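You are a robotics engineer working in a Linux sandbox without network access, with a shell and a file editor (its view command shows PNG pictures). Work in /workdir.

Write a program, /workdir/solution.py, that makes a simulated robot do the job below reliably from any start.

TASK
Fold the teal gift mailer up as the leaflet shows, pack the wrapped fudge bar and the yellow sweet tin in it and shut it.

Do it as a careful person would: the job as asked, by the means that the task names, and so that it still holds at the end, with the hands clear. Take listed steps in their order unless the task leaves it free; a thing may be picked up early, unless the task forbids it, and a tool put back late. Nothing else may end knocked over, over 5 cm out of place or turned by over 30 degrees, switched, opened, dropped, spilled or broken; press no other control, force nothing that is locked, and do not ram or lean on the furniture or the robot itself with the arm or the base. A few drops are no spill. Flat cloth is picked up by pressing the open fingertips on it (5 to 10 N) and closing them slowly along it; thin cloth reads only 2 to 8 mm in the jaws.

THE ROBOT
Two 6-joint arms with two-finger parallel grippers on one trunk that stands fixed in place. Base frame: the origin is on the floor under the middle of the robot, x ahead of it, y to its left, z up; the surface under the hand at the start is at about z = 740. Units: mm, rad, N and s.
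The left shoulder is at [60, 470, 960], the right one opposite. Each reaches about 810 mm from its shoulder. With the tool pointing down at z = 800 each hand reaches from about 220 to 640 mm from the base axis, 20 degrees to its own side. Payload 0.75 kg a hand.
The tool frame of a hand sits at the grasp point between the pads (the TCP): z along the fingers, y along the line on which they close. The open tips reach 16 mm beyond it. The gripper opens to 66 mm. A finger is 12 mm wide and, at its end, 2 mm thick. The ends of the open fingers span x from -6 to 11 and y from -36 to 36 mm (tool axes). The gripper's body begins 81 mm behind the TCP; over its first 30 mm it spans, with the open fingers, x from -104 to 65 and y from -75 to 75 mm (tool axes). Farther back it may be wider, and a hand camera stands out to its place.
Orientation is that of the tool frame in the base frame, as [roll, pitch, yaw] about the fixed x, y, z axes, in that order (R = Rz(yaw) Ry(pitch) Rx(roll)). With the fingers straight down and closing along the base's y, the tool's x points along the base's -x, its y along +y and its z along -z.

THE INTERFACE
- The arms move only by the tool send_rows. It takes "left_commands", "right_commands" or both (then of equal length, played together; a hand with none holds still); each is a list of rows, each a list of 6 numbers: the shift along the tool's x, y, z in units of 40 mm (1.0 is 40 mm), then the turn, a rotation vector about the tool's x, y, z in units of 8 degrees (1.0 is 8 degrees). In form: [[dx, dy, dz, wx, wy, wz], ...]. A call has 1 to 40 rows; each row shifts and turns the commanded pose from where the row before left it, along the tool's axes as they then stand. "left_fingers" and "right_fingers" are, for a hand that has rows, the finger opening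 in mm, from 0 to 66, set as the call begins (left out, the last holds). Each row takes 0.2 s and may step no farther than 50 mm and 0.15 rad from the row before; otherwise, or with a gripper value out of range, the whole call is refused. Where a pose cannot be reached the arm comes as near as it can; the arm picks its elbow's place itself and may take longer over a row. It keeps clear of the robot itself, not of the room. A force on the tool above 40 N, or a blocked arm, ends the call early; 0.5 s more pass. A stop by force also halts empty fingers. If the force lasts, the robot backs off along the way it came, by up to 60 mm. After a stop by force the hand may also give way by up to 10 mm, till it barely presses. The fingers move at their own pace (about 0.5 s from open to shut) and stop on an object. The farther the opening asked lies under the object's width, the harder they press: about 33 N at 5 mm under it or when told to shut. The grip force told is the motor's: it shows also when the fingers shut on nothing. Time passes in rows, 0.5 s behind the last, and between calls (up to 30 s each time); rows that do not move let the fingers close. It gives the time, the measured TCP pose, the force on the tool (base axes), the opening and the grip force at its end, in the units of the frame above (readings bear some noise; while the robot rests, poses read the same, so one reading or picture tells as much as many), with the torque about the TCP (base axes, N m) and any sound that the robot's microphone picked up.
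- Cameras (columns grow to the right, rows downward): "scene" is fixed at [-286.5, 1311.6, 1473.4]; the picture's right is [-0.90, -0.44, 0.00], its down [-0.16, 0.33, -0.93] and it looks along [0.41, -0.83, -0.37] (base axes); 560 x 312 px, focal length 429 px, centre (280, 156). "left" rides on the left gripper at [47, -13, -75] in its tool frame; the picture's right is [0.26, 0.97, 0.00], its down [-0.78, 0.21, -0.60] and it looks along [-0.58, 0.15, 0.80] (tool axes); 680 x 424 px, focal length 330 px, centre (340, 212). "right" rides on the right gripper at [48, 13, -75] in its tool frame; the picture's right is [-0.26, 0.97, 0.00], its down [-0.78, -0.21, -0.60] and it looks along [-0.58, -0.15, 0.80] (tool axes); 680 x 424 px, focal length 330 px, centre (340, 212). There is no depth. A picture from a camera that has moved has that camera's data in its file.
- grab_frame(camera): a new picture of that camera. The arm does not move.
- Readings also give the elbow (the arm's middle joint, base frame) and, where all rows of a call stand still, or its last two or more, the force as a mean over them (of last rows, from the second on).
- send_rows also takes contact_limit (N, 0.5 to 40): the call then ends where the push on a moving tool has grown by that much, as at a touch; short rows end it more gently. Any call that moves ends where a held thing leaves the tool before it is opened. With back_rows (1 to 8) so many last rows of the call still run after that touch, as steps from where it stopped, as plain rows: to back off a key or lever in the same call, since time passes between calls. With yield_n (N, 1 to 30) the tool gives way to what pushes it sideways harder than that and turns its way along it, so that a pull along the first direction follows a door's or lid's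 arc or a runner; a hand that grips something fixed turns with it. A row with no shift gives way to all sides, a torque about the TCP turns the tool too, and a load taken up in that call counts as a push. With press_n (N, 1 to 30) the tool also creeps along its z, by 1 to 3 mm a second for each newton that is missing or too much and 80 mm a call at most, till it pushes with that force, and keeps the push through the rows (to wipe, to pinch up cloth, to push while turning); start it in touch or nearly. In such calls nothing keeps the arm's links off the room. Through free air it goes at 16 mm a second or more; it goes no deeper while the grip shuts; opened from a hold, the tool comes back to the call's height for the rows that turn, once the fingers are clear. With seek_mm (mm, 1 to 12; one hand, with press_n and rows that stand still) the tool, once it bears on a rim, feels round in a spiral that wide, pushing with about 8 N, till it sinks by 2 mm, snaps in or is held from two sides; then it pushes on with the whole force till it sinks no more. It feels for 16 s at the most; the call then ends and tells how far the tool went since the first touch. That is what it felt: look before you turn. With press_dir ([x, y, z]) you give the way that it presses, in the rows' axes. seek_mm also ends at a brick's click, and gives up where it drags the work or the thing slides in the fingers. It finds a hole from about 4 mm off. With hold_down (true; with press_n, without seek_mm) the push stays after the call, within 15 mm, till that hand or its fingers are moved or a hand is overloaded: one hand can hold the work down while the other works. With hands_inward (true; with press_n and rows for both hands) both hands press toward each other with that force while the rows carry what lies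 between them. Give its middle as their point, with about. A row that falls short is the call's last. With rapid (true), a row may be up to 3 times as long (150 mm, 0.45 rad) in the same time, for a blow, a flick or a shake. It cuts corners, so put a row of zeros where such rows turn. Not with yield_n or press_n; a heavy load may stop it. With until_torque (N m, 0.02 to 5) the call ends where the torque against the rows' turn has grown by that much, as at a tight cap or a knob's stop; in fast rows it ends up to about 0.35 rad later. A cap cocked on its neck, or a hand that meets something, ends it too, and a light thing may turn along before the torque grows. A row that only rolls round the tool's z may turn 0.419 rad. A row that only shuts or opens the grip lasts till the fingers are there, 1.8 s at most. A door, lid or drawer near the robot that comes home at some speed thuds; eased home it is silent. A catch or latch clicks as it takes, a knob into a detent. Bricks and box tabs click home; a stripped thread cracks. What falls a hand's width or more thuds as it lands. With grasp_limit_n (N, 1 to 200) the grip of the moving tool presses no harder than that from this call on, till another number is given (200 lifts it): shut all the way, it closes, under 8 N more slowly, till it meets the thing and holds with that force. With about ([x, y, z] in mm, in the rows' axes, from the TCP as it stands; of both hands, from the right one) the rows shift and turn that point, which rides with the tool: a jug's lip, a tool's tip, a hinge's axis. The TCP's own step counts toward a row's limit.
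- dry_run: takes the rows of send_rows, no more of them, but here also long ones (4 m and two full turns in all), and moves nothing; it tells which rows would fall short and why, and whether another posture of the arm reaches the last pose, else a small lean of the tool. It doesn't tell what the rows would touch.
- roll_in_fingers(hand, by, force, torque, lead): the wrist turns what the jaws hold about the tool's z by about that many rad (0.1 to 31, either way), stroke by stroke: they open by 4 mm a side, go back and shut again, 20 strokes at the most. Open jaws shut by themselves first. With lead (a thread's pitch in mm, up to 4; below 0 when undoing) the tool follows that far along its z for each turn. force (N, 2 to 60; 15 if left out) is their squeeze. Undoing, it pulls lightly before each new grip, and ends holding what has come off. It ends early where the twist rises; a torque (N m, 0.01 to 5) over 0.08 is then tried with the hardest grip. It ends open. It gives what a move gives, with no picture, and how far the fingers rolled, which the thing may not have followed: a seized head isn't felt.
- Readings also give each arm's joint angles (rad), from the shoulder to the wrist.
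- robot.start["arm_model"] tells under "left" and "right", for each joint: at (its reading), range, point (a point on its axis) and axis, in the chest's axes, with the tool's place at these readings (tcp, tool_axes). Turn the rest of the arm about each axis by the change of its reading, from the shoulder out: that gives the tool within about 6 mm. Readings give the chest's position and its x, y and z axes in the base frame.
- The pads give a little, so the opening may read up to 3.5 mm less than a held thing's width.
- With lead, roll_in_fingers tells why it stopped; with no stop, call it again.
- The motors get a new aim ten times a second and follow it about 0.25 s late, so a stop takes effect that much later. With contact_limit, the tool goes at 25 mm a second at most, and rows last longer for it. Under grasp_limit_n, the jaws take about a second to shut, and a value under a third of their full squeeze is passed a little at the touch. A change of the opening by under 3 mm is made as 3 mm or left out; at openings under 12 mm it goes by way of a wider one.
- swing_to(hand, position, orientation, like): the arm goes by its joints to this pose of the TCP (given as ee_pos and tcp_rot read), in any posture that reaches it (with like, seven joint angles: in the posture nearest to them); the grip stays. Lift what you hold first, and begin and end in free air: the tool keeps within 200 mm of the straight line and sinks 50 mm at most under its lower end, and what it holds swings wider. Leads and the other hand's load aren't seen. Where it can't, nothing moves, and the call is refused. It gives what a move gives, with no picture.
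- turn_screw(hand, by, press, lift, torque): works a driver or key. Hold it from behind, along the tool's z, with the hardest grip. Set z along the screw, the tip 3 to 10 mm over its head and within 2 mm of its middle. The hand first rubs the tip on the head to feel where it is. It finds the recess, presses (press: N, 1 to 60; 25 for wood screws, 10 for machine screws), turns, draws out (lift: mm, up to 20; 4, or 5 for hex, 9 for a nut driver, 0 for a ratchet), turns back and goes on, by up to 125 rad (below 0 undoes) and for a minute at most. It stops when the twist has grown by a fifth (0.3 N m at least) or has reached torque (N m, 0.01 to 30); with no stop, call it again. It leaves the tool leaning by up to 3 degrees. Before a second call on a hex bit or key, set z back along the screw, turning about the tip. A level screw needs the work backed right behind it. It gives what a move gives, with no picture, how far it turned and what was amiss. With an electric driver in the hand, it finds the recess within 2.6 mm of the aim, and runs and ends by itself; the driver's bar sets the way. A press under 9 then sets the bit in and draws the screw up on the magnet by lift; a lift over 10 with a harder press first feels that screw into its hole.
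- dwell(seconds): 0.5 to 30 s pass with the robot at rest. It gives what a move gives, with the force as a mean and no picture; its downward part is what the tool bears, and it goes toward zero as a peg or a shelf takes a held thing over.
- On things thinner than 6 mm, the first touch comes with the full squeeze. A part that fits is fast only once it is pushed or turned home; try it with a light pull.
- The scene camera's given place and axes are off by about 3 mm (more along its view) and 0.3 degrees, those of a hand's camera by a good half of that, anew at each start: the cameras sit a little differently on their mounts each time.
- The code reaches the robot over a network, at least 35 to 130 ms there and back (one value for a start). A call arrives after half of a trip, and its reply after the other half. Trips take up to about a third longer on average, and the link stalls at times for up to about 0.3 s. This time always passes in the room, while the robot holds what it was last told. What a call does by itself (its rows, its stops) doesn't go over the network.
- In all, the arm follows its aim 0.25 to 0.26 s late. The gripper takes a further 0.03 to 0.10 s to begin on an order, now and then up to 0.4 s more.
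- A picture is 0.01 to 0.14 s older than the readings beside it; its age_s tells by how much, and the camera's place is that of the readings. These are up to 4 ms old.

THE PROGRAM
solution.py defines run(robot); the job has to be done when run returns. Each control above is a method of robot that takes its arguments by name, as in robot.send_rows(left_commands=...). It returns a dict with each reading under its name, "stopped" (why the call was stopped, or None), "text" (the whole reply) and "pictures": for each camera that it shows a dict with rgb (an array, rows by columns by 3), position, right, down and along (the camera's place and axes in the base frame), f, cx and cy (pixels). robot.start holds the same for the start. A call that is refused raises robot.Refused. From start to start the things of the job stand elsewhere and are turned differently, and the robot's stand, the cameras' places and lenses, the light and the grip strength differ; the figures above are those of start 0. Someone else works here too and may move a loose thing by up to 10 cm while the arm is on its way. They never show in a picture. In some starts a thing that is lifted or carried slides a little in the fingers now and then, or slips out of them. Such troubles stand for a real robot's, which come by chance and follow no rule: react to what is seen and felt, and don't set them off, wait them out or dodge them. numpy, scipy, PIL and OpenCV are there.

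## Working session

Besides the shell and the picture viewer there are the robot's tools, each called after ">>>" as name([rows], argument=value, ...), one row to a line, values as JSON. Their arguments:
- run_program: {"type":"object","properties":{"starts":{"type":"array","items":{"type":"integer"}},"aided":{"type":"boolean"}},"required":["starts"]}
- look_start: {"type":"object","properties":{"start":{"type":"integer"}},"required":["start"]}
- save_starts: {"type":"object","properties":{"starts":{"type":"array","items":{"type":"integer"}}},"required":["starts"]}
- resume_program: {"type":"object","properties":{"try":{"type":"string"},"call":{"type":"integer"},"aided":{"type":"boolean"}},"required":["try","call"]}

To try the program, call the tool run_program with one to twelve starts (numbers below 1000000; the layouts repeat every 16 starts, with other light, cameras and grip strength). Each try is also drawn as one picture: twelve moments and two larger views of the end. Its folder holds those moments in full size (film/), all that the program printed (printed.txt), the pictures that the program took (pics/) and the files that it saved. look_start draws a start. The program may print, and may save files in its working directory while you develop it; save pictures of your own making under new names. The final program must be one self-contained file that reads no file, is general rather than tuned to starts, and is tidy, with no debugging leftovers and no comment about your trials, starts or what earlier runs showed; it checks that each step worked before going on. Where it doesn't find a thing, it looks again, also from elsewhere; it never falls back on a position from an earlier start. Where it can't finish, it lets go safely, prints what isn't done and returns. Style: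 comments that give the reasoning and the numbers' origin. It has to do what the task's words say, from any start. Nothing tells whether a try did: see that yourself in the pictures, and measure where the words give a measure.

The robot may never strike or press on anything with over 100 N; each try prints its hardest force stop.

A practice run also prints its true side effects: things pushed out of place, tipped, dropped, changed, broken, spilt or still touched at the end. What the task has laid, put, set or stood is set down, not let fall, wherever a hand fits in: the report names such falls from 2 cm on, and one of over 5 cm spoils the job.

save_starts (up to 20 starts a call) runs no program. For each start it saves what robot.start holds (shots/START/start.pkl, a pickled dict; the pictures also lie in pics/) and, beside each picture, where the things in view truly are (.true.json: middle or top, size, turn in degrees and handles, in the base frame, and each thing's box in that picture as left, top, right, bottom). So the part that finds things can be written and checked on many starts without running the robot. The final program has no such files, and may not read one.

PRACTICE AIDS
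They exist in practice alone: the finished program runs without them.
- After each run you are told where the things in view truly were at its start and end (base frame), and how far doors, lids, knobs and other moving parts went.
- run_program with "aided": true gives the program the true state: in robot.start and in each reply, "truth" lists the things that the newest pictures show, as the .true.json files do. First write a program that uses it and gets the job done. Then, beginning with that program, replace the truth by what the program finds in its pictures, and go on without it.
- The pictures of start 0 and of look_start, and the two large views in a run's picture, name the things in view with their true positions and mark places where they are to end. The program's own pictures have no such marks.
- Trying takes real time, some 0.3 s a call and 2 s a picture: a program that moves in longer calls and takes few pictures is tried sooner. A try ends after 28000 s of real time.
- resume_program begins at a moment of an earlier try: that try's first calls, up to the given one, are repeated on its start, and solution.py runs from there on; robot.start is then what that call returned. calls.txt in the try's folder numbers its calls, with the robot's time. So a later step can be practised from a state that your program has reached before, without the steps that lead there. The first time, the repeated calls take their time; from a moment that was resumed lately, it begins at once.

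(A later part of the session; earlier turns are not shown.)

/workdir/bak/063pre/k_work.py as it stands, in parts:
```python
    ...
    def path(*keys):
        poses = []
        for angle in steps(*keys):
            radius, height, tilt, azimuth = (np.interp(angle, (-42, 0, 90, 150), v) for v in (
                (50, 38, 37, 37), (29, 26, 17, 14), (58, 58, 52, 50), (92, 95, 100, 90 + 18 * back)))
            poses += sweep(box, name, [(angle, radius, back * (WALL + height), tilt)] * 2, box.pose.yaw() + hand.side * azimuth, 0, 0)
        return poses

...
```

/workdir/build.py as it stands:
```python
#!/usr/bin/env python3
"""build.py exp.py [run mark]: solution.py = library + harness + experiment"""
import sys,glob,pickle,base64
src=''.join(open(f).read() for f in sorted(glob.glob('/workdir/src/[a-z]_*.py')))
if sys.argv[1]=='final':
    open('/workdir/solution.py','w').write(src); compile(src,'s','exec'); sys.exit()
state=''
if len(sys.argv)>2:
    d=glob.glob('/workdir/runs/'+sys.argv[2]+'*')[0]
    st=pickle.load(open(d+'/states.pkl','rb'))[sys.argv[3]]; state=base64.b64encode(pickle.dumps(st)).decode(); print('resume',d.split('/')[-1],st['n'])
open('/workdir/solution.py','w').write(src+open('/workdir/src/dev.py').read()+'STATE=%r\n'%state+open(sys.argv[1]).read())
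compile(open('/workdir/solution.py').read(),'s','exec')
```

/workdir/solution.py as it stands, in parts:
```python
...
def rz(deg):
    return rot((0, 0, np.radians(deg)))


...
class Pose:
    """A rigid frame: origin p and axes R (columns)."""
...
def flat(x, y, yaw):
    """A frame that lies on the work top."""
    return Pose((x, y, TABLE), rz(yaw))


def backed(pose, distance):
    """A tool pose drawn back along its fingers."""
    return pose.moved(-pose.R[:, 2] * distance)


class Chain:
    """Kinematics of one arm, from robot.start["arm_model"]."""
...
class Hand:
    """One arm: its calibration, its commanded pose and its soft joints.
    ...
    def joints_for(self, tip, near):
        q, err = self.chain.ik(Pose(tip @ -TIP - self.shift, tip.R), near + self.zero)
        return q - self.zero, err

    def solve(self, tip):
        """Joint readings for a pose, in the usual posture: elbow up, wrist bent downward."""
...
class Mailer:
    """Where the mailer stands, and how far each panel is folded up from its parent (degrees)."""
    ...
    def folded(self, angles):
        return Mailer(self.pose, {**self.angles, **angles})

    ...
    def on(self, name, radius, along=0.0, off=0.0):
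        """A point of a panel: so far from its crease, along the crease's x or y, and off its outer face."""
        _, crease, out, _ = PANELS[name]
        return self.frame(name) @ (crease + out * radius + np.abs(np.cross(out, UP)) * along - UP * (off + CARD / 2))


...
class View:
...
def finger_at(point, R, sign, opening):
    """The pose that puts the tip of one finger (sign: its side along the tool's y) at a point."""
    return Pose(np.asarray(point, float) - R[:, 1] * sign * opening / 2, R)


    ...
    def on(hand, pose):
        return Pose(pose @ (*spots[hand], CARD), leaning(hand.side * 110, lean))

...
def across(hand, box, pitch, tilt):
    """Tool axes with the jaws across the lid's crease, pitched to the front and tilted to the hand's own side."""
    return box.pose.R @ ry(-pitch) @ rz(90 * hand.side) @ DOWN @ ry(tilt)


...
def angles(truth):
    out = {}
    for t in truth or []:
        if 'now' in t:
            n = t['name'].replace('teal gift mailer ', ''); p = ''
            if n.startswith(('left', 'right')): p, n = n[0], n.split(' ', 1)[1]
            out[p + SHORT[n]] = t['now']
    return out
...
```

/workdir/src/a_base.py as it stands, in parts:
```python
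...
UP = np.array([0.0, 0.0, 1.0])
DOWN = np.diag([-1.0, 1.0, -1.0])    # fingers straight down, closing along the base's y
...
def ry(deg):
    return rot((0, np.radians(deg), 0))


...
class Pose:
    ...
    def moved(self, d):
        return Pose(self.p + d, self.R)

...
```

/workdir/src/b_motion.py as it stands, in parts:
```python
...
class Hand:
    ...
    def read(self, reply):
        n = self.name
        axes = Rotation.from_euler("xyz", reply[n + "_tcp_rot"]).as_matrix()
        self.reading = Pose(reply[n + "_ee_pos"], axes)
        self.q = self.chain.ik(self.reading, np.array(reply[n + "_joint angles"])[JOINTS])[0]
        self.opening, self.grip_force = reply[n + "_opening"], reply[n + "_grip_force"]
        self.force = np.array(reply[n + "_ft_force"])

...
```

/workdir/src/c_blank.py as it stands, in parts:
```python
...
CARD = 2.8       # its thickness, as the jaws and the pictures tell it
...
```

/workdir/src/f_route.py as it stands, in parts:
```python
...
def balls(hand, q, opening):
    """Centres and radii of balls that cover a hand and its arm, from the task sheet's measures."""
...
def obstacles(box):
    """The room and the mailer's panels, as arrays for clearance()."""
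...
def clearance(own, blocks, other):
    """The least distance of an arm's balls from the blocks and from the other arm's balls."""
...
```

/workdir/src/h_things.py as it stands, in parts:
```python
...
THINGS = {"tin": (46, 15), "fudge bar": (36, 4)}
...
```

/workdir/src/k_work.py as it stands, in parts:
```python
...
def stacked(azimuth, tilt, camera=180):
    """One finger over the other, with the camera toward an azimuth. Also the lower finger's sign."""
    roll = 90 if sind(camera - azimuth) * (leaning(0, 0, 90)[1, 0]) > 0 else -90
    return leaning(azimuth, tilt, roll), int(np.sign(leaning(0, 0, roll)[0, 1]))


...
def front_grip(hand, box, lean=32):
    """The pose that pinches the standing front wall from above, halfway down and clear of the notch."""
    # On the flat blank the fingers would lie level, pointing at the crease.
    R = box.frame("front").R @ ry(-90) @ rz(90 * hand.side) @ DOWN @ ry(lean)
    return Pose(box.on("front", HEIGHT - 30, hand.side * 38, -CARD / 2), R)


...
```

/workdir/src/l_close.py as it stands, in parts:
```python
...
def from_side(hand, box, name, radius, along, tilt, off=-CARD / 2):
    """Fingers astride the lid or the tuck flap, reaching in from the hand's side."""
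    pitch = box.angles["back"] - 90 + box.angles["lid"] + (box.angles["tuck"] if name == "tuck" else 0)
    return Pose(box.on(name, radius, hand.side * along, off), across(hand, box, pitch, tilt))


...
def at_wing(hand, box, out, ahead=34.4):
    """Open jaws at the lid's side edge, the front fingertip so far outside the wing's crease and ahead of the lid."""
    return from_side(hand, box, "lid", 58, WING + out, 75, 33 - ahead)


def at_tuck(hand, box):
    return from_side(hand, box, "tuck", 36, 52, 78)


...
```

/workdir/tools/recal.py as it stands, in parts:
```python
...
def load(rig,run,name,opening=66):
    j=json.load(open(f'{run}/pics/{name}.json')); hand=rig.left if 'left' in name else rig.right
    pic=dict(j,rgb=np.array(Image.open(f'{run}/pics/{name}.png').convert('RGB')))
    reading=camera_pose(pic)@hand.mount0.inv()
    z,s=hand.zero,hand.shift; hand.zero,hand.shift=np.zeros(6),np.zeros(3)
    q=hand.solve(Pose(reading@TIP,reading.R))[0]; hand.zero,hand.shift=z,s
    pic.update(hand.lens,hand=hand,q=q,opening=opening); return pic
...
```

```bash
cd /workdir; ./build.py final; cp solution.py /tmp/sol_lib.py; cat > /tmp/reach.py <<'E'
import sys,pickle,glob,numpy as np
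sys.path.insert(0,'/tmp')
from sol_lib import *
import sol_lib as S
st=pickle.load(open('runs/087_start214/states.pkl','rb'))['folding the wings']
def unplain(x):
    if isinstance(x, dict) and '__mailer__' in x: return Mailer(unplain(x['__mailer__'][0]), x['__mailer__'][1])
    if isinstance(x, dict): return Pose(*x['__pose__']) if '__pose__' in x else {k: unplain(v) for k, v in x.items()}
    if isinstance(x, (list, tuple)): return type(x)(unplain(v) for v in x)
    return x
st=unplain(st); hs=[]
for d in st['hands']:
    h=Hand.__new__(Hand)
    for k,v in d.items():
        if k=='chain': c=Chain.__new__(Chain); c.__dict__.update(v); v=c
        elif isinstance(v,dict) and set(v)=={'p','R'}: v=Pose(v['p'],v['R'])
        setattr(h,k,v)
    hs.append(h)
L,Rr=hs; box0=st['extra']['box']
np.set_printoptions(precision=2,suppress=True,linewidth=200)
def way(box,hand=L):
    along=-25
    def axes(lid,pitch): return across(hand, box, pitch, np.interp(lid, (0, 55), (40, 0))) @ rz(180)
    def behind(lid, radius, pitch, opening=66): return finger_at(box.folded({"lid": lid}).on("lid", radius, along), axes(lid, pitch), hand.side, opening)
    lids = np.linspace(box.angles["lid"] - 8, 35, 10)
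    w=[behind(a, np.interp(a, (0, 17, 35), (88, 82, 66)), np.interp(a, (0, 17, 35), (-38, -35, -18))) for a in lids]
    return [backed(w[0],70),backed(w[0],35)]+w
if __name__=='__main__':
    print(L.chain.range.T, L.easy)
    for pose in flat(368,95,-6), flat(373,82,-13):
        box=Mailer(pose,box0.angles); q=None
        print(pose.p)
        for p in way(box):
            q,err=L.solve(p) if q is None else L.joints_for(p,q)
            print(p.p,q,'%.1f'%err, L.solve(p)[0], '%.1f'%L.solve(p)[1])
E
python3 /tmp/reach.py
```

```text
[[-3.05 -1.82  0.03 -3.05 -1.83 -3.05]
 [ 3.05  1.22  3.11  3.05  2.2   3.05]] (array([-2.95, -1.72,  0.6 , -2.95,  0.35, -2.95]), array([2.95, 1.12, 3.01, 2.95, 2.1 , 2.95]))
[368.  95. 740.]
[453.76 106.09 949.49] [ 0.45  0.87  0.8   0.85  1.76 -0.98] 0.0 [ 0.45  0.87  0.8   0.85  1.76 -0.98] 0.0
[435.    85.44 928.36] [ 0.5   0.84  0.92  0.85  1.66 -1.02] 0.0 [ 0.5   0.84  0.92  0.85  1.66 -1.02] 0.0
[416.23  64.79 907.23] [ 0.55  0.84  1.    0.86  1.57 -1.05] 0.0 [ 0.55  0.84  1.    0.86  1.57 -1.05] 0.0
[408.04  65.65 909.09] [ 0.55  0.8   1.06  0.86  1.55 -1.07] 0.0 [ 0.55  0.8   1.06  0.86  1.55 -1.07] 0.0
[399.71  66.53 910.16] [ 0.56  0.77  1.12  0.86  1.53 -1.08] 0.0 [ 0.56  0.77  1.12  0.86  1.53 -1.08] 0.0
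[391.22  67.42 909.54] [ 0.57  0.75  1.15  0.84  1.53 -1.09] 0.0 [ 0.57  0.75  1.15  0.84  1.53 -1.09] 0.0
[382.83  68.3  906.63] [ 0.6   0.74  1.13  0.78  1.54 -1.06] 0.0 [ 0.6   0.74  1.13  0.78  1.54 -1.06] 0.0
[374.89  69.14 902.97] [ 0.62  0.74  1.12  0.72  1.56 -1.04] 0.0 [ 0.62  0.74  1.12  0.72  1.56 -1.04] 0.0
[367.37  69.93 897.33] [ 0.65  0.73  1.13  0.65  1.56 -1.03] 0.0 [ 0.65  0.73  1.13  0.65  1.56 -1.03] 0.0
[360.58  70.64 887.63] [ 0.7   0.69  1.18  0.56  1.49 -1.04] 0.0 [ 0.7   0.69  1.18  0.56  1.49 -1.04] 0.0
[355.16  71.21 877.54] [ 0.74  0.66  1.23  0.46  1.42 -1.04] 0.0 [ 0.74  0.66  1.23  0.46  1.42 -1.04] 0.0
[351.09  71.64 867.24] [ 0.79  0.63  1.28  0.36  1.34 -1.01] 0.0 [ 0.79  0.63  1.28  0.36  1.34 -1.01] 0.0
[373.  82. 740.]
[459.48  82.56 949.49] [ 0.49  1.19  0.17  0.9   2.01 -0.78] 11.8 [ 0.49  1.19  0.17  0.9   2.01 -0.78] 11.8
[438.33  64.35 928.36] [ 0.54  1.22  0.04  0.96  2.04 -0.63] 41.9 [ 0.54  1.07  0.48  0.86  1.86 -0.91] 0.0
[417.19  46.14 907.23] [ 0.58  1.22  0.04  1.04  2.1  -0.43] 86.5 [ 0.58  1.    0.68  0.85  1.74 -0.99] 0.0
[409.17  47.99 909.09] [ 0.59  1.22  0.04  1.09  2.14 -0.33] 102.2 [ 0.59  0.95  0.77  0.84  1.71 -1.02] 0.0
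[401.01  49.88 910.16] [ 0.59  1.22  0.04  1.14  2.18 -0.23] 118.2 [ 0.59  0.91  0.86  0.84  1.68 -1.04] 0.0
[392.69  51.8  909.54] [ 0.61  1.22  0.04  1.15  2.21 -0.18] 126.5 [ 0.6   0.88  0.9   0.82  1.67 -1.06] 0.0
[384.46  53.7  906.63] [ 0.63  1.22  0.04  1.1   2.21 -0.2 ] 119.6 [ 0.63  0.87  0.9   0.76  1.68 -1.05] 0.0
[376.69  55.49 902.97] [ 0.66  1.22  0.04  1.05  2.21 -0.22] 113.5 [ 0.65  0.86  0.9   0.7   1.7  -1.04] 0.0
[369.32  57.19 897.33] [ 0.69  1.22  0.04  0.99  2.21 -0.23] 112.9 [ 0.68  0.84  0.92  0.63  1.69 -1.04] 0.0
[362.67  58.73 887.63] [ 0.73  1.22  0.04  0.91  2.21 -0.21] 125.3 [ 0.72  0.79  1.    0.54  1.61 -1.08] 0.0
[357.35  59.95 877.54] [ 0.77  1.22  0.04  0.82  2.21 -0.19] 136.5 [ 0.76  0.74  1.08  0.44  1.52 -1.09] 0.0
[353.37  60.87 867.24] [ 0.82  1.22  0.04  0.71  2.21 -0.19] 144.8 [ 0.8   0.7   1.15  0.35  1.44 -1.08] 0.0
```

```bash
cd /workdir; cat > /tmp/el.py <<'E'
import pickle,glob,numpy as np
for r in sorted(glob.glob('runs/08[47]*')):
    log,_=pickle.load(open(f'{r}/log.pkl','rb')); txt=open(f'{r}/log.txt',errors='ignore').read()
    tag={int(l.split()[0]):l for l in txt.splitlines() if l[:1].isdigit()}
    s=r[5:]
    for h in 'left','right':
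        e=sorted((d[h+'_joint angles'][3],n) for n,_,d in log if h+'_joint angles' in d)
        s+=' | %s %.2f %s'%(h[0],e[0][0],' '.join(tag.get(e[0][1],tag.get(e[0][1]+1,'')).split()[:2]))
    m=[l for l in txt.splitlines() if 'shut.place' in l]
    print(s, m[0].split('|')[-1] if m else '')
E
python3 /tmp/el.py
```

```text
084_start196 | l 0.75  | r 0.69 244 seen  370,100,-7
084_start197 | l 0.64  | r 0.75   377,85,-6
084_start198 | l 0.61  | r 0.56 164 curl.let_go:26  364,95,-8
084_start199 | l 0.69  | r 0.70   366,96,-6
084_start200 | l 0.64  | r 0.61   371,97,-6
084_start201 | l 0.61  | r 0.56   368,94,-4
084_start202 | l 0.63  | r 0.61   371,92,-7
084_start203 | l 0.68 54 spot | r 0.78 146 curl.let_go:26 
084_start204 | l 0.64  | r 0.60   369,101,-7
084_start205 | l 0.60  | r 0.69   374,93,-7
084_start206 | l 0.63  | r 0.65   375,89,-6
084_start207 | l 0.67 486 seen | r 0.64   377,89,-7
087_start208 | l 0.69  | r 0.81 166 curl.let_go:26  373,96,-7
087_start209 | l 0.63  | r 0.60 156 curl.let_go:26  365,99,-7
087_start210 | l 0.56 489 spot | r 0.76  
087_start211 | l 0.59 474 shut.place:28 | r 0.63   367,97,-7
087_start212 | l 0.75 393 spot | r 0.68   373,101,-7
087_start213 | l 0.66  | r 0.68   377,96,-8
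087_start214 | l 0.30 511 back_off:2 | r 0.66 162 curl.let_go:26  372,85,-12
087_start215 | l 0.67  | r 0.68 163 curl.let_go:26  364,99,-8
087_start216 | l 0.68  | r 0.57   376,107,-8
087_start217 | l 0.56  | r 0.66   379,90,-7
087_start218 | l 0.63  | r 0.62   381,90,-8
087_start219 | l 0.69  | r 0.57   370,97,-7
```

```bash
cd /workdir; cat > /tmp/reach2.py <<'E'
exec(open('/tmp/reach.py').read().split("if __name__")[0])
def el(h,p):
    q,err=h.solve(p); return q[2] if err<0.5 else -1
for yaw in -16,-11,-6,-1,4:
  for x,y in (368,95),(385,95),(368,78),(385,78),(352,112),(368,112):
    box=Mailer(flat(x,y,yaw),{**box0.angles,'lid':-7}); w=way(box); w0=w[2]
    opts=[w[0],w0,w0.moved(UP*45),w0.moved(UP*45+box.pose.R[:,1]*20),w0.moved(box.pose.R[:,1]*50+UP*30)]
    Rp, lower = stacked(box.pose.yaw() - 90, 70, 0)
    pin=[finger_at(box.pose @ (0, -yy, z), Rp, -lower, 18) for yy,z in ((97,71),(78,64))]
    b2=box.folded({'lid':2})
    print(yaw,x,y,'shut',np.array([el(L,p) for p in opts]),'Lwing',np.array([el(L,at_wing(L,b2,36,-22)),el(L,at_wing(L,b2,-25)),el(L,at_wing(L,box.folded({'lid':-27}),-25)),el(L,at_tuck(L,b2.folded({'tuck':5})))]),'Rwing',np.array([el(Rr,at_wing(Rr,b2,36,-22)),el(Rr,at_wing(Rr,box.folded({'lid':-27}),-25))]),'pin',np.array([el(Rr,p) for p in pin]))
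E
python3 /tmp/reach2.py
```

```text
-16 368 95 shut [-1.    0.71  0.6   0.68  0.8 ] Lwing [1.33 1.65 1.35 1.7 ] Rwing [1.9  1.67] pin [2.04 1.96]
-16 385 95 shut [-1.    0.47 -1.    0.4   0.61] Lwing [1.23 1.57 1.25 1.62] Rwing [1.84 1.61] pin [1.99 1.91]
-16 368 78 shut [-1.    0.57  0.39  0.54  0.7 ] Lwing [1.31 1.62 1.31 1.68] Rwing [1.94 1.72] pin [2.09 2.01]
-16 385 78 shut [-1.   -1.   -1.   -1.    0.45] Lwing [1.2  1.54 1.21 1.6 ] Rwing [1.88 1.66] pin [2.05 1.97]
-16 352 112 shut [0.63 0.95 0.88 0.92 1.01] Lwing [1.44 1.75 1.47 1.8 ] Rwing [1.91 1.67] pin [2.02 1.94]
-16 368 112 shut [0.2  0.82 0.73 0.79 0.88] Lwing [1.35 1.67 1.38 1.73] Rwing [1.86 1.62] pin [1.98 1.9 ]
-11 368 95 shut [0.54 0.87 0.78 0.85 0.97] Lwing [1.49 1.76 1.48 1.81] Rwing [1.79 1.57] pin [1.99 1.92]
-11 385 95 shut [-1.    0.7   0.58  0.68  0.82] Lwing [1.4  1.68 1.39 1.74] Rwing [1.72 1.5 ] pin [1.94 1.87]
-11 368 78 shut [0.33 0.77 0.67 0.76 0.89] Lwing [1.48 1.73 1.45 1.79] Rwing [1.83 1.62] pin [2.04 1.97]
-11 385 78 shut [-1.    0.56  0.38  0.55  0.73] Lwing [1.38 1.66 1.36 1.71] Rwing [1.76 1.55] pin [1.99 1.92]
-11 352 112 shut [0.84 1.06 1.   1.05 1.14] Lwing [1.59 1.85 1.59 1.9 ] Rwing [1.8  1.57] pin [1.98 1.9 ]
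-11 368 112 shut [0.66 0.95 0.87 0.93 1.03] Lwing [1.51 1.78 1.51 1.83] Rwing [1.74 1.51] pin [1.94 1.86]
-6 368 95 shut [0.79 1.   0.92 0.99 1.11] Lwing [1.64 1.87 1.61 1.92] Rwing [1.66 1.45] pin [1.93 1.86]
-6 385 95 shut [0.59 0.86 0.77 0.86 0.99] Lwing [1.55 1.79 1.52 1.84] Rwing [1.59 1.37] pin [1.88 1.81]
-6 368 78 shut [0.7  0.92 0.84 0.92 1.05] Lwing [1.63 1.84 1.58 1.89] Rwing [1.7  1.51] pin [1.98 1.91]
-6 385 78 shut [0.44 0.77 0.67 0.77 0.92] Lwing [1.54 1.77 1.5  1.82] Rwing [1.63 1.43] pin [1.92 1.86]
-6 352 112 shut [1.   1.17 1.11 1.16 1.26] Lwing [1.73 1.95 1.71 2.  ] Rwing [1.68 1.46] pin [1.92 1.85]
-6 368 112 shut [0.87 1.06 1.   1.06 1.16] Lwing [1.65 1.89 1.63 1.94] Rwing [1.61 1.39] pin [1.88 1.8 ]
-1 368 95 shut [0.97 1.11 1.05 1.12 1.23] Lwing [1.78 1.97 1.73 2.02] Rwing [1.51 1.31] pin [1.85 1.79]
-1 385 95 shut [0.83 1.   0.92 1.   1.13] Lwing [1.7  1.9  1.65 1.95] Rwing [1.43 1.23] pin [1.79 1.73]
-1 368 78 shut [0.91 1.04 0.98 1.06 1.18] Lwing [1.77 1.94 1.7  1.99] Rwing [1.56 1.37] pin [1.9  1.84]
-1 385 78 shut [0.75 0.92 0.84 0.93 1.07] Lwing [1.69 1.87 1.62 1.92] Rwing [1.48 1.29] pin [1.84 1.78]
-1 352 112 shut [1.14 1.27 1.21 1.27 1.37] Lwing [1.86 2.05 1.82 2.1 ] Rwing [1.54 1.33] pin [1.85 1.78]
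-1 368 112 shut [1.03 1.17 1.11 1.17 1.28] Lwing [1.79 1.99 1.75 2.04] Rwing [1.46 1.25] pin [1.8  1.73]
4 368 95 shut [1.12 1.22 1.16 1.23 1.35] Lwing [1.91 2.06 1.84 2.11] Rwing [1.35 1.16] pin [1.76 1.7 ]
4 385 95 shut [1.   1.12 1.05 1.13 1.25] Lwing [1.83 1.99 1.76 2.04] Rwing [1.26 1.06] pin [1.7  1.64]
4 368 78 shut [1.07 1.16 1.1  1.18 1.3 ] Lwing [1.9  2.04 1.82 2.09] Rwing [1.4  1.23] pin [1.81 1.75]
4 385 78 shut [0.95 1.05 0.98 1.07 1.21] Lwing [1.82 1.97 1.74 2.02] Rwing [1.31 1.13] pin [1.75 1.69]
4 352 112 shut [1.27 1.36 1.31 1.37 1.47] Lwing [1.99 2.14 1.93 2.19] Rwing [1.38 1.17] pin [1.76 1.7 ]
4 368 112 shut [1.17 1.27 1.22 1.28 1.39] Lwing [1.92 2.08 1.86 2.13] Rwing [1.29 1.08] pin [1.71 1.65]
```

```bash
cd /workdir; cat src/k_work.py
```

```text
# ---------------------------------------------------------------- front and back wall
# A wall's crease springs back by about 63 degrees from the farthest it was bent, so each panel is
# bent that much too far. The hand gives way by about 1.5 mm for each newton: loaded() allows for it.

def leaning(azimuth, tilt, roll=0):
    """Tool axes of a hand that leans by tilt toward an azimuth.

    With roll 0 the fingers are abreast and the camera is below; with roll +-90 one lies over the other.
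    """
    return rz(azimuth - 180) @ ry(-tilt) @ DOWN @ rz(roll)


def stacked(azimuth, tilt, camera=180):
    """One finger over the other, with the camera toward an azimuth. Also the lower finger's sign."""
    roll = 90 if sind(camera - azimuth) * (leaning(0, 0, 90)[1, 0]) > 0 else -90
    return leaning(azimuth, tilt, roll), int(np.sign(leaning(0, 0, roll)[0, 1]))


def finger_at(point, R, sign, opening):
    """The pose that puts the tip of one finger (sign: its side along the tool's y) at a point."""
    return Pose(np.asarray(point, float) - R[:, 1] * sign * opening / 2, R)


def press(rig, poses, force):
    """Come straight down on the card at {hand: pose} with shut fingers, and bear on it."""
    rig.place({h: p.moved(UP * 8) for h, p in poses.items()}, 100, fingers={h: 0 for h in poses}, within=2)
    rig.move({h: [p, h.loaded(p, -UP * force)] for h, p in poses.items()}, 25)


def let_go(rig, hands, rise):
    """Take the load off first, so that the card isn't dragged."""
    rig.move({h: [h.tip(), h.tip().moved(UP * 10), h.tip().moved(UP * rise)] for h in hands}, 60)


def slide(rig, goal, spots, lean=25):
    """Drag the flat blank toward a goal with fingertips pressed on it at {hand: (x, y)}."""
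    def on(hand, pose):
        return Pose(pose @ (*spots[hand], CARD), leaning(hand.side * 110, lean))

    def pulling(hand, a, b):                  # the table's friction is nearly as much as the 5 N pressed with
        return hand.loaded(on(hand, b), 4.5 * unit(on(hand, b).p - on(hand, a).p) - 5 * UP)

    start = rig.box.pose
    travel(rig, {h: on(h, start).moved(UP * 60) if h in spots else parked(h) for h in rig.hands}, {h: 0 for h in spots})
    press(rig, {h: on(h, start) for h in spots}, 5)
    way = [start.toward(goal, u) for u in np.linspace(0, 1, 20)]
    rig.move({h: [pulling(h, a, b) for a, b in zip(way, way[1:])] for h in spots}, 80)
    let_go(rig, list(spots), 60)
    rig.box = Mailer(goal, rig.box.angles)


def curl(rig, hand, name, length, angle):
    """Bend a flat panel up: one finger stands behind its crease, the other squeezes its edge, and the hand rocks.

    The crease takes about 6 N at the edge. Friction gives that from a squeeze of 15 N, and the standing
    finger needs 22 N of weight not to slide under that squeeze.
    """
    squeeze, weight = 15, 22
    out = rig.box.pose.R @ PANELS[name][2]
    azimuth, span = np.degrees(np.arctan2(out[1], out[0])), length + 7
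    edge = rig.box.folded({name: 0}).on(name, length - 2)
    foot = edge - out * span + UP * CARD
    R, outer = stacked(azimuth, 4.5)          # a lean that sets the outer finger lower by the card's thickness
    start = finger_at(edge + out * 7, R, outer, span)

    def rocked(tilt, force):
        return hand.loaded(finger_at(foot, stacked(azimuth, tilt)[0], -outer, span), -UP * force, foot)

    travel(rig, {rig.other(hand): parked(rig.other(hand)), hand: start.moved(UP * 60)}, {hand: span})
    rig.place({hand: start.moved(UP * 6)}, 80)
    # The outer finger comes down on the table and nudges the blank, so it is sure to lie against the edge.
    nudge = [hand.loaded(start.moved(-out * d), -UP * 5) for d in (0, 11)]
    rig.move({hand: nudge + [hand.loaded(finger_at(edge, stacked(azimuth, 2.5)[0], outer, span), -UP * weight)]}, 25)
    rig.move({hand: rocked(2, weight)}, fingers={hand: span - 12}, rest=3, grasp_limit_n=squeeze)
    rig.move({hand: [rocked(a, weight) for a in steps(2, -angle)[1:]]}, 60, rest=3)
    rig.move({hand: rocked(-angle, 9)})        # opening drives the lower finger down, so most of the load goes first
    rig.move({hand: rocked(-angle, 0)}, fingers={hand: 66}, rest=2, grasp_limit_n=200)
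    let_go(rig, [hand], 50)


def on_face(box, name, key, azimuth, opening=0, camera=180):
    """The lower fingertip on a panel's outer face, for a key: its angle, radius, place along, and the hand's tilt."""
    angle, radius, along, tilt = key
    R, lower = stacked(azimuth, tilt, camera)
    return finger_at(box.folded({name: angle}).on(name, radius, along, 0 if opening else 1), R, lower, opening)


def sweep(box, name, keys, *hold):
    """Poses of on_face() through a list of keys, 5 degrees apart."""
    return [on_face(box, name, key, *hold) for a, b in zip(keys, keys[1:])
            for key in np.linspace(a, b, int(abs(b[0] - a[0]) / 5) + 2)[1:]]


def felt_angle(hand, box, name, opening, sign):
    """The angle of a panel whose outer face touches this fingertip."""
    _, crease, out, _ = PANELS[name]
    tip = hand.tip() @ (0, sign * opening / 2, 0)
    d = box.folded({name: 0}).frame(name).inv() @ tip - crease
    return np.degrees(np.arctan2(d[2], d @ out) + (CARD / 2 + (0 if opening else 1)) / np.hypot(d[2], d @ out))


def dragged(box, holder, hold):
    """The mailer, moved as far as the fingertips that press on it have given way since hold."""
    return Mailer(box.pose.moved((holder.tip().p - hold.p) * (1, 1, 0)), box.angles)


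def raise_back(rig):
    """Slip a finger under the bent tuck flap and swing back wall and lid up as one board.

    With the jaws wide open and tilted by 60 degrees, the lower finger lies flattest while the
    gripper's body still clears the table.
    """
    (left, right), box = rig.hands, rig.box
    hold = Pose(box.pose @ (15, 0, CARD), stacked(-88, 38)[0])
    R, lower = stacked(88, 60)
    start, *under = (finger_at(box.pose @ p, R, lower, 66) for p in ((280, 10, 4.5), (266, 10, 4.5), (240, 10, 10)))
    travel(rig, {right: hold.moved(UP * 60), left: start.moved(UP * 50)}, {left: 66, right: 0})
    press(rig, {right: hold}, 16)
    rig.place({left: start}, 80)
    rig.move({left: under}, 40)
    # the radius is that of the tuck flap's middle; the lid comes near the holding hand at 112 degrees
    keys = [(3, 186, 10, 60), (15, 188, 10, 60), (30, 190, 10, 58), (50, 192, 10, 55), (75, 194, 10, 50),
            (100, 195, 10, 45), (112, 195, 10, 45)]
    rig.move({left: sweep(box, "back", keys, 88, 66)}, 60)
    rig.dwell(10)                             # a crease sets while it is held
    rig.move({left: sweep(box, "back", keys[:-4:-1] + [(45, 200, 10, 55), (40, 240, 10, 55)], 88, 66)}, 100)
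    let_go(rig, [right], 30)


def crease_back(rig):
    """Fold the half-raised back wall right over the floor, so that it springs back to upright.

    The finger pushes just above the lid's crease (radius 72), which then hardly bends.
    """
    (left, right), box = rig.hands, rig.box
    hold = Pose(box.pose @ (-50, -80, CARD), leaning(box.pose.yaw() - 146, 43, 105))      # beside the lid's way
    keys = [(35, 200, -40, 70), (40, 140, -50, 70), (60, 125, -55, 70), (80, 80, -55, 65), (100, 72, -40, 55),
            (138, 72, -35, 45)]
    travel(rig, {right: hold.moved(UP * 50), left: on_face(box, "back", keys[0], 88)}, {left: 0, right: 0})
    press(rig, {right: hold}, 20)
    hold = right.tip()
    rig.move({left: sweep(box, "back", keys, 88)}, 70)
    pin = left.goal()
    for force in (7, 11, 15):
        if felt_angle(left, dragged(box, right, hold), "back", 0, stacked(88, 45)[1]) > 137:
            break
        rig.move({left: left.loaded(pin, -UP * force)}, 40, rest=1)
    # From here on the folding finger pins the mailer by itself, and the lid needs the holder's room.
    box = dragged(box, right, hold)
    rig.box = box.folded({"back": 138})
    let_go(rig, [right], 10)
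    travel(rig, {right: parked(right)})
    rig.move({left: left.loaded(on_face(box, "back", (156, 72, -35, 45), 88), -UP * 21)}, 40, rest=2)
    rig.dwell(2)
    rig.move({left: sweep(box, "back", [(145, 72, -35, 45), (90, 72, -40, 55), (25, 110, -50, 55)], 88)}, 80)
    let_go(rig, [left], 60)


def raise_front(rig):
    """Slip a finger under the bent front wall, beside its thumb notch, and fold it over to 146 degrees."""
    (left, right), box = rig.hands, rig.box
    hold = Pose(box.pose @ (18, 75, CARD), leaning(box.pose.yaw() + 90, 40, 90))
    R, lower = stacked(-85, 60)
    start, *under = (finger_at(box.pose @ p, R, lower, 66) for p in ((-122, 45, 4.5), (-108, 45, 4.5), (-98, 45, 8)))
    travel(rig, {left: hold.moved(UP * 70), right: start.moved(UP * 50)}, {left: 0, right: 66})
    press(rig, {left: hold}, 20)
    hold = left.tip()
    rig.place({right: start}, 80)
    rig.move({right: under}, 40)
    keys = [(10, 45, 45, 60), (30, 47, 45, 60), (60, 48, 45, 60), (90, 48, 45, 55), (135, 48, 45, 50)]
    rig.move({right: sweep(box, "front", keys, -85, 66)}, 50)
    key = keys[-1]
    for _ in range(4):                        # the arm gives way, so the wall is pushed on till it is felt to be there
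        short = 146 - felt_angle(right, dragged(box, left, hold), "front", 66, lower)
        if short < 1.5 or key[0] >= 170:
            break
        last, key = key, (min(key[0] + short + 2, 170), *key[1:])
        rig.move({right: sweep(box, "front", [last, key], -85, 66)}, 40, rest=1)
    rig.dwell(2)
    rig.move({right: sweep(box, "front", [key, (90, 50, 45, 50), (50, 70, 45, 50)], -85, 66)}, 80)
    let_go(rig, [left, right], 70)


# ---------------------------------------------------------------- ears and side walls
# One hand holds the mailer by its front wall while the other works on its own side.

def front_grip(hand, box, lean=32):
    """The pose that pinches the standing front wall from above, halfway down and clear of the notch."""
    # On the flat blank the fingers would lie level, pointing at the crease.
    R = box.frame("front").R @ ry(-90) @ rz(90 * hand.side) @ DOWN @ ry(lean)
    return Pose(box.on("front", HEIGHT - 30, hand.side * 38, -CARD / 2), R)


def grips_card(hand):
    """One or two layers of card read 1.8 to 5.5 mm."""
    return 0.9 < hand.opening < 7


def pinch(rig, hand, what):
    rig.grip({hand: 0}, 4)
    if not grips_card(hand):
        raise Failed("the %s is not in the fingers" % what)


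def grips_front(hand, box):
    """Whether the hand still has the front wall, about where it took it."""
    return grips_card(hand) and front_grip(hand, box).gap(hand.tip())[0] < 22


def take_front(rig, hand):
    # Leaning to its own side leaves the other hand room; on a mailer turned far that would point at the robot.
    grip = front_grip(hand, rig.box.folded({"front": 88}), 32 if abs(rig.box.pose.yaw()) < 30 else 12)
    travel(rig, {hand: backed(grip, 60)}, {hand: 34})
    rig.place({hand: grip}, 80)
    pinch(rig, hand, "front wall")
    hand.holds = grip


def drop_front(rig, hand):
    rig.move({hand: hand.holds}, 30)
    rig.grip({hand: 30}, 3)
    hand.holds = None
    rig.move({hand: backed(hand.goal(), 60)}, 100, free=True)


def carry_box(rig, hand, goal):
    """Slide the held mailer over the table, with a little of its weight taken off."""
    start, grip = rig.box.pose, rig.box.pose.inv() @ hand.holds
    rig.move({hand: [start.toward(goal, u).moved(UP * 2) @ grip for u in np.linspace(0, 1, 12)] + [goal @ grip]},
             100, rest=1)
    hand.holds, rig.box.pose = goal @ grip, goal


def fold_ear(rig, hand, wall):
    """Push an ear round to 158 degrees with shut fingers, from behind it: it may lean outward by 35."""
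    box, back = rig.box, 1 if wall == "back" else -1
    # At these angles of the ear: the fingertip's radius and height, the hand's tilt and azimuth. The tip goes
    # lower as the ear turns in, to stay on it. At the back, the hand has to start flat enough to pass under the wing.
    angles, tilts = (-42, 0, 90, 150), (58, 58, 52, 50) if back > 0 else (50, 50, 52, 50)
    if box.angles["top", hand.side] > 5:      # steeper, so that the gripper's body passes over the bent side
        tilts = (36,) * 4
    course = (50, 38, 37, 37), (29, 26, 17, 14), tilts, (92, 95, 100, 90 + 18 * back)

    def pose(angle):
        radius, height, tilt, azimuth = (np.interp(angle, angles, values) for values in course)
        return on_face(box, (wall + " ear", hand.side), (angle, radius, back * (WALL + height), tilt),
                       box.pose.yaw() + hand.side * azimuth, 0, 0)

    start = pose(-42)
    travel(rig, {hand: backed(start, 35)}, {hand: 0})
    rig.place({hand: start}, 80)
    rig.move({hand: [pose(a) for a in steps(-42, 95)]}, 50)
    if np.linalg.norm(hand.error()) < 20:     # else the ear's lower edge has caught, and force would not help
        rig.move({hand: [pose(a) for a in steps(95, 158)]}, 50)
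    # Straight out to the side: on the way it came, the finger would draw the other ear out.
    out = hand.goal().moved(box.pose.R @ (-12 * back, hand.side * 65, 0))
    rig.move({hand: [out, backed(out, 40)]}, 80)


def stand_back(rig, hand):
    """Bring back wall and lid upright with the pad of an open finger, reaching down behind the wing.

    A back wall that leans out by 10 degrees lifts its ears into the way of the side walls' tops.
    """
    box = rig.box

    def pose(angle):
        R = leaning(box.pose.yaw() + hand.side * 90, 52)       # steep enough to clear a half-raised side wall
        return finger_at(box.folded({"back": angle}).on("lid", 78, hand.side * 64), R, hand.side, 66)

    first = box.angles["back"] - 14
    travel(rig, {hand: backed(pose(first), 85)}, {hand: 66})
    rig.move({hand: [pose(a) for a in steps(first, 97)]}, 70, rest=1)
    rig.move({hand: [pose(70), backed(pose(70), 85)]}, 90)
    rig.box = box.folded({"back": 85})


def raise_side(rig, hand):
    """Swing a side's three panels up as one board, with a finger under them."""
    box, holder, side = rig.box, rig.other(hand), hand.side
    grip, azimuth = holder.holds, box.pose.yaw() + side * 90
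    R, lower = stacked(azimuth, 60, 0)
    start, *under = (finger_at(box.pose @ (0, side * y, z), R, lower, 66) for y, z in ((232, 5), (210, 5), (190, 9)))
    travel(rig, {hand: start.moved(UP * 40)}, {hand: 66})
    rig.place({hand: start}, 60)
    # Tipped by 5 degrees over its far edge, the mailer lifts this side's end by 26 mm.
    far_edge = Pose(box.pose @ (0, -side * SIDE, 0), box.pose.R)
    rig.move({holder: grip.about(far_edge, rx(side * 5)).moved(UP)}, 40)
    rig.move({hand: under}, 40)
    rig.move({holder: [grip, holder.loaded(grip, -UP * 14)]}, 30)
    keys = [(5, 102, 0, 60), (30, 104, 0, 60), (60, 106, 0, 60), (115, 106, 0, 60)]      # the ears stop it about here
    rig.move({hand: sweep(box, ("outer", side), keys, azimuth, 66, 0)}, 60)
    rig.move({hand: sweep(box, ("outer", side), [keys[-1], (60, 112, 0, 60), (45, 160, 0, 60)], azimuth, 66, 0)}, 80)


def over_side(hand, box, y, z, tilt, opening):
    """Fingers astride a side wall, the inner one at (y, z), leaning 7 degrees off the lid."""
    R, outer = stacked(box.pose.yaw() + hand.side * 90, tilt, 0)
    return finger_at(box.pose @ (-2, hand.side * y, z), R @ ry(7), -outer, opening)


def roll_side(rig, hand):
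    """Draw the raised side in over the ears, and close the jaws on it so that its inner wall hangs down."""
    box, holder = rig.box, rig.other(hand)
    rig.move({holder: holder.loaded(holder.holds, -UP * 14)}, 30)
    # The inner finger follows the inner wall's outer face: (y, z, tilt), from the side's cross-section.
    if box.angles["top", hand.side] + box.angles["inner", hand.side] < 60:
        opening, keys = 55, [(190, 80, 15), (140, 96, 19), (100, 104, 24), (70, 100, 26), (48, 84, 28), (42, 68, 28)]
    else:                                     # rolled before and sprung out, it leans lower
        opening, keys = 45, [(105, 100, 25), (102, 63, 25), (51, 63, 25)]
    travel(rig, {hand: over_side(hand, box, *keys[0], opening)}, {hand: opening})
    rig.move({hand: [over_side(hand, box, *key, opening) for key in keys[1:]]}, 70)
    for y, z, tilt, opening in (42, 46, 15, 50), (50, 30, 0, 40), (61, 32, 0, 29), (71, 36, 0, 19):
        rig.move({hand: over_side(hand, box, y, z, tilt, opening)}, 50, {hand: opening})


def lock_side(rig, hand):
    """Pinch the doubled wall and rock it till its tabs click into the floor's slots."""
    box, heard = rig.box, rig.clicks

    def tilted(pose, tilt, height):
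        return pose.about(Pose(box.pose @ (0, hand.side * 90, height), box.pose.R), rx(hand.side * tilt))

    for _ in range(8):
        rig.move({hand: over_side(hand, box, 80, 38, 0, 10)}, 50, {hand: 16}, rest=1)
        rig.grip({hand: 0}, 3)
        grip = hand.tip()
        if hand.opening > 10:                 # wider than the wall and an ear: the tabs drag on the floor
            rig.move({hand: tilted(grip, -14, 38).moved(UP * 3)}, 40, rest=2)
            rig.move({hand: grip}, 40, rest=1)
        rig.move({hand: hand.loaded(tilted(grip, 18, 62), -UP * 14)}, 40, rest=2)
        rig.move({hand: tilted(grip, 18, 62)}, 30)
        if rig.clicks > heard:
            break
    rig.move({hand: [over_side(hand, box, 70, z, 0, 30) for z in (45, 85)]}, 80, {hand: 30})


def press_top(rig, hand):
    """Push the wall's narrow top down, so that the tabs are home."""
    top = Pose(rig.box.pose @ (-2, hand.side * 82.5, 66), rig.box.pose.R @ ry(-20) @ rz(hand.side * 90) @ DOWN)
    travel(rig, {hand: top.moved(UP * 30)}, {hand: 0})
    press(rig, {hand: top}, 20)
    let_go(rig, [hand], 40)
```

```bash
cd /workdir; cat > /tmp/reach3.py <<'E'
exec(open('/tmp/reach.py').read().split("if __name__")[0])
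def mg(h,ps):
    out=(9,0)
    for p in ps:
        q,err=h.solve(p)
        if err>0.5: return ' XXXX '
        m=np.minimum(q-h.easy[0],h.easy[1]-q); out=min(out,(m.min(),m.argmin()))
    return '%5.2f/%d'%out
def room(h,ps,o=20):
    return '%4.0f'%min(clearance(balls(h,h.solve(p)[0],o),obstacles(None),(np.zeros((1,3)),np.zeros(1))) for p in ps)
def packs(box):
    out=[]
    for name,(edge,y,lean,gap,along) in ("tin", (4, -24, 20, 1, 0)), ("fudge bar", (-4, 11, -9, 4, 11)):
        w=THINGS[name][0]
        g=box.pose @ Pose((edge, y, CARD + gap), ry(-lean)) @ Pose((np.sign(lean) * w / 2, 0, 0), rz(-90)) @ Pose((-along,0,6),DOWN)
        out+=[g,g.moved(UP*100-box.pose.R[:,0]*15)]
    return out
for yaw in -16,-11,-6,-1,4,9:
  for x,y in (368,95),(388,95),(368,75),(348,95),(368,115):
    box=Mailer(flat(x,y,yaw),{**box0.angles,'lid':-7}); w=way(box); w0=w[2]
    Rp, lower = stacked(box.pose.yaw() - 90, 70, 0)
    pin=[finger_at(box.pose @ (0, -yy, z), Rp, -lower, 18) for yy,z in ((116,101),(97,71),(78,64))]
    b2=box.folded({'lid':2}); b27=box.folded({'lid':-27,'tuck':10})
    fg=front_grip(Rr,box); 
    opn=[from_side(L,box.folded({'lid':a}),'lid',80,62,75) for a in (0,-65)]; opn+=[backed(p,85) for p in opn]
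    tk=[at_tuck(L,b2.folded({'tuck':a})) for a in (10,83,145)]; tk+=[backed(p,95) for p in tk[:2]]
    lw=[at_wing(L,b2,68,-22),at_wing(L,b2,0,40),at_wing(L,b2,-25),at_wing(L,b2,68)]
    rw=[at_wing(Rr,b2,68,-22),at_wing(Rr,b2,0,40),at_wing(Rr,b2,-25),at_wing(Rr,b2,68),at_wing(Rr,b27,68),at_wing(Rr,b27,-25)]
    print('%3d'%yaw,x,'%3d'%y,'shut',mg(L,w[2:]),'front',mg(Rr,[fg,backed(fg,60)]),room(Rr,[fg,backed(fg,60)]),'open',mg(L,opn),room(L,opn),'pack',mg(L,packs(box)),'tuck',mg(L,tk),'Lw',mg(L,lw),room(L,lw,66),'Rw',mg(Rr,rw),room(Rr,rw,66),'pin',mg(Rr,pin),room(Rr,pin))
E
python3 /tmp/reach3.py
```

```text
-16 368  95 shut  0.11/2 front -0.00/4   10 open  XXXX    22 pack  0.30/4 tuck  0.24/1 Lw  0.21/1   15 Rw  0.34/1   14 pin  0.37/1   -8
-16 388  95 shut -0.20/2 front  0.03/4   10 open  XXXX    37 pack  0.32/4 tuck  0.21/1 Lw  0.15/1   15 Rw  0.30/1   14 pin  0.35/1   -8
-16 368  75 shut -0.06/2 front -0.04/4   10 open  XXXX    30 pack  0.35/1 tuck  0.23/1 Lw  0.20/1   15 Rw  0.36/1   14 pin  0.39/1   -8
-16 348  95 shut  0.23/1 front -0.03/4    7 open  XXXX     5 pack  0.28/4 tuck  0.27/1 Lw  0.26/1   15 Rw  0.37/1   14 pin  0.31/3   -9
-16 368 115 shut  0.20/1 front  0.05/4   10 open  XXXX    20 pack  0.25/4 tuck  0.25/1 Lw  0.22/1   15 Rw  0.31/1   14 pin  0.35/1   -8
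-11 368  95 shut  0.22/1 front  0.02/4   10 open  XXXX     5 pack  0.34/4 tuck  0.28/1 Lw  0.29/1   15 Rw  0.29/1   14 pin  0.36/1   -8
-11 388  95 shut  0.06/2 front  0.06/4   10 open  XXXX    18 pack  0.35/4 tuck  0.25/1 Lw  0.24/1   15 Rw  0.25/1   14 pin  0.34/1   -8
-11 368  75 shut  0.15/2 front -0.01/4   10 open  XXXX     5 pack  0.35/1 tuck  0.27/1 Lw  0.28/1   15 Rw  0.32/1   14 pin  0.38/1   -8
-11 348  95 shut  0.29/1 front -0.01/4   10 open -0.02/1    5 pack  0.32/4 tuck  0.30/1 Lw  0.34/1   15 Rw  0.33/1   14 pin  0.38/1   -8
-11 368 115 shut  0.27/1 front  0.07/4   10 open  XXXX     5 pack  0.29/4 tuck  0.29/1 Lw  0.29/1   15 Rw  0.26/1   14 pin  0.33/1   -8
 -6 368  95 shut  0.28/1 front  0.06/4   10 open  0.01/1    5 pack  0.38/4 tuck  0.31/1 Lw  0.36/1   15 Rw  0.24/1   14 pin  0.34/1   -8
 -6 388  95 shut  0.20/1 front  0.10/4   10 open -0.06/1    5 pack  0.36/1 tuck  0.28/1 Lw  0.31/1   15 Rw  0.20/1   12 pin  0.31/1   -8
 -6 368  75 shut  0.23/1 front  0.03/4   10 open  0.01/1    5 pack  0.36/1 tuck  0.30/1 Lw  0.36/1   15 Rw  0.27/1   14 pin  0.36/1   -8
 -6 348  95 shut  0.35/1 front  0.03/4   10 open  0.08/1    5 pack  0.36/4 tuck  0.33/1 Lw  0.40/1   15 Rw  0.28/1   14 pin  0.36/1   -8
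 -6 368 115 shut  0.33/1 front  0.10/4   10 open  0.02/1    5 pack  0.33/4 tuck  0.31/1 Lw  0.36/1   15 Rw  0.21/1   14 pin  0.31/1   -8
 -1 368  95 shut  0.34/1 front  0.12/4   10 open  0.11/1    5 pack  0.40/1 tuck  0.33/1 Lw  0.43/1   15 Rw  0.18/1   11 pin  0.31/1   -8
 -1 388  95 shut  0.27/1 front  0.16/4   10 open  0.05/1    5 pack  0.37/1 tuck  0.31/1 Lw  0.38/1   15 Rw  0.13/1    5 pin  0.28/1   -8
 -1 368  75 shut  0.30/1 front  0.09/4   10 open  0.10/1    5 pack  0.35/1 tuck  0.32/1 Lw  0.42/1   15 Rw  0.21/1   -4 pin  0.33/1   -8
 -1 348  95 shut  0.41/1 front  0.08/4   10 open  0.16/1    5 pack  0.40/4 tuck  0.35/1 Lw  0.46/1   15 Rw  0.22/1   14 pin  0.33/1   -8
 -1 368 115 shut  0.38/1 front  0.15/4   10 open  0.11/1    5 pack  0.37/4 tuck  0.34/1 Lw  0.43/1   15 Rw  0.14/1   14 pin  0.29/1   -8
  4 368  95 shut  0.40/1 front  0.18/4   10 open  0.17/1    5 pack  0.38/1 tuck  0.35/1 Lw  0.49/1   15 Rw  0.11/1   14 pin  0.28/1   -8
  4 388  95 shut  0.34/1 front  0.22/4   10 open  0.13/1    5 pack  0.35/1 tuck  0.33/1 Lw  0.45/1   15 Rw  0.05/1   12 pin  0.25/1   -8
  4 368  75 shut  0.36/1 front  0.15/4   10 open  0.16/1    5 pack  0.33/1 tuck  0.34/1 Lw  0.48/1   15 Rw  0.14/1   -6 pin  0.30/1   -8
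  4 348  95 shut  0.46/1 front  0.14/4   10 open  0.21/1    5 pack  0.41/1 tuck  0.36/1 Lw  0.52/1   15 Rw  0.16/1   14 pin  0.30/1   -8
  4 368 115 shut  0.44/1 front  0.21/4   10 open  0.18/1    5 pack  0.41/4 tuck  0.35/1 Lw  0.49/1   15 Rw  0.06/1   14 pin  0.25/1   -8
  9 368  95 shut  0.46/1 front  0.25/4   10 open  0.23/1    5 pack  0.37/1 tuck  0.36/1 Lw  0.54/1   15 Rw  0.02/1   14 pin  0.24/1   -8
  9 388  95 shut  0.40/1 front  0.29/4   10 open  0.19/1    5 pack  0.34/1 tuck  0.35/1 Lw  0.51/1   15 Rw -0.06/1   13 pin  0.20/1   -8
  9 368  75 shut  0.42/1 front  0.22/4   10 open  0.22/1    5 pack  0.32/1 tuck  0.36/1 Lw  0.54/1   15 Rw  0.06/1    2 pin  0.26/1   -8
  9 348  95 shut  0.51/1 front  0.21/4   10 open  0.27/1    5 pack  0.40/1 tuck  0.32/2 Lw  0.57/1   15 Rw  0.08/1   14 pin  0.27/1   -8
  9 368 115 shut  0.49/1 front  0.28/4   10 open  0.24/1    5 pack  0.41/1 tuck  0.37/1 Lw  0.54/1   15 Rw -0.04/1   14 pin  0.21/1   -8
```

```bash
cd /workdir; for s in 219 209; do echo "=== $s"; grep -a "==\|STOP\|FAIL\|TROUBLE\|heard" runs/087_start$s/log.txt | cut -c1-110| tr '\n' ';' | sed 's/the held thing left the tool; the commanded pose is now[a-z ]*//g'; echo; done; grep -an -B6 -A6 "TROUBLE" runs/087_start209/log.txt | cut -c1-170; python3 - <<'E'
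import pickle,glob
for r in sorted(glob.glob('runs/087*')):
    log,_=pickle.load(open(r+'/log.pkl','rb'))
    print(r[5:],[t.get('tilt') for n,name,d in log for t in d.get('truth') or [] if 'fudge' in t['name'] and t['centre'][2]>755 and n>380][:7])
E
```

```text
=== 219
== bending the tuck flap;== raising the back wall;== bending the front wall;== creasing the back wall;TROUBLE no free way for the right hand;== creasing the back wall;TROUBLE no free way for the right hand;== creasing the back wall;== raising the front wall;== folding the left front ear;== folding the left back ear;== folding the right front ear;== folding the right back ear;== standing the back wall up;== raising the right wall;== locking the right wall;   STOP 368 stopped in row 4 (right hand): ;== locking the right wall;== locking the right wall;    480 heard: click, click;== raising the left wall;== locking the left wall;   STOP 523 stopped in row 1 (left hand): ;    530 heard: click, click;== opening the lid;TROUBLE the tin is not in the fingers;== folding the tuck flap;== folding the wings;== shutting the lid;
=== 209
== bending the tuck flap;== raising the back wall;== bending the front wall;== bending the front wall;== creasing the back wall;== raising the front wall;== folding the left front ear;== folding the left back ear;== folding the right front ear;== folding the right back ear;== standing the back wall up;== raising the right wall;== locking the right wall;   STOP 289 stopped in row 4 (right hand): ;   STOP 291 stopped in row 1 (right hand): ;    298 heard: click, click;== raising the left wall;== locking the left wall;   STOP 358 stopped in row 10 (left hand): the force on the tool passed its limit at 40 N (the readings are fr;TROUBLE the move was stopped by a force;== locking the left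 wall;   STOP 370 stopped in row 1 (left hand): ;    376 heard: click, click;== opening the lid;== folding the tuck flap;== folding the wings;== shutting the lid;
270-352 carry_box:3 o2.0 r[-47 -16  33] e[ 3 -3  1] |  | 398,-30,-1 tilt 2
271-354 seen 1 0.000 x 403(-1) y -28(-1) yaw -1(+0) lFE 79(-6) rI 93(+5)
272-355 roll_side:3 o2.0 r[-53 -33  33] e[12  8 19] |  | 398,-29,-1 tilt 2
273-356 roll_side.travel:9 o55.0 l[  1 215  73] e[ 3 -2  0] | lO 34 lT 7 | 398,-29,-1 tilt 2
274-357 roll_side:10 o55.0 l[ 3 64 74] e[ 5 -2 19] | FW 88 LID 5 lO 90 lT 5 lI -1 lFE 93 lBE 93 | 399,-29,-1
275-   STOP 358 stopped in row 10 (left hand): the force on the tool passed its limit at 40 N (the readings are from after the stop); the commanded pose is now the me
276:TROUBLE the move was stopped by a force
277-358 roll_side:12 o50.3 l[ 6 63 68] e[0 0 0] | lFE 92 lBE 92 | 401,-32,-3
278-359 back_off:2 o50.3 l[ 8 63 69] e[2 0 0] | lFE 90 lBE 90 | 402,-32,-3
279-360 back_off:6 o64.4 l[ 8 62 70] e[2 0 2] | lO 84 lT 6 | 402,-32,-3
280-361 back_off:10 o64.4 l[ -4  87 153] e[ 1  2 -1] | lT 8 lI 1 | 402,-31,-2
281-362 attempt.travel:4 o64.4 l[ 25 204 222] e[ 3  4 -1] | lO 48 lFE 85 lBE 86 | 402,-31,-2
282-363 seen 1 0.004 x 408(+0) y -29(+0) yaw -2(+0) FW 88(+0) BW 90(+1) lO 48(-0) lT 13 lI 8 lFE 79(-5) rI 93(+5)
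087_start208 [8, 8, 9, 9, 9, 9]
087_start209 [8, 8, 9, 9, 9, 9]
087_start210 [66, 65, 77, 90, 90, 90, 90]
087_start211 [8, 8, 9, 9, 9, 9, 3]
087_start212 [9, 9, 9, 9, 9, 9]
087_start213 [9, 9, 9, 9, 9, 9]
087_start214 [9, 9, 9, 9, 9]
087_start215 [8, 9, 9, 9, 9, 9]
087_start216 [8, 8, 8, 9, 9]
087_start217 [8, 8, 9, 9, 9, 9]
087_start218 [8, 8, 9, 9]
087_start219 [8, 8, 8, 9, 8]
```

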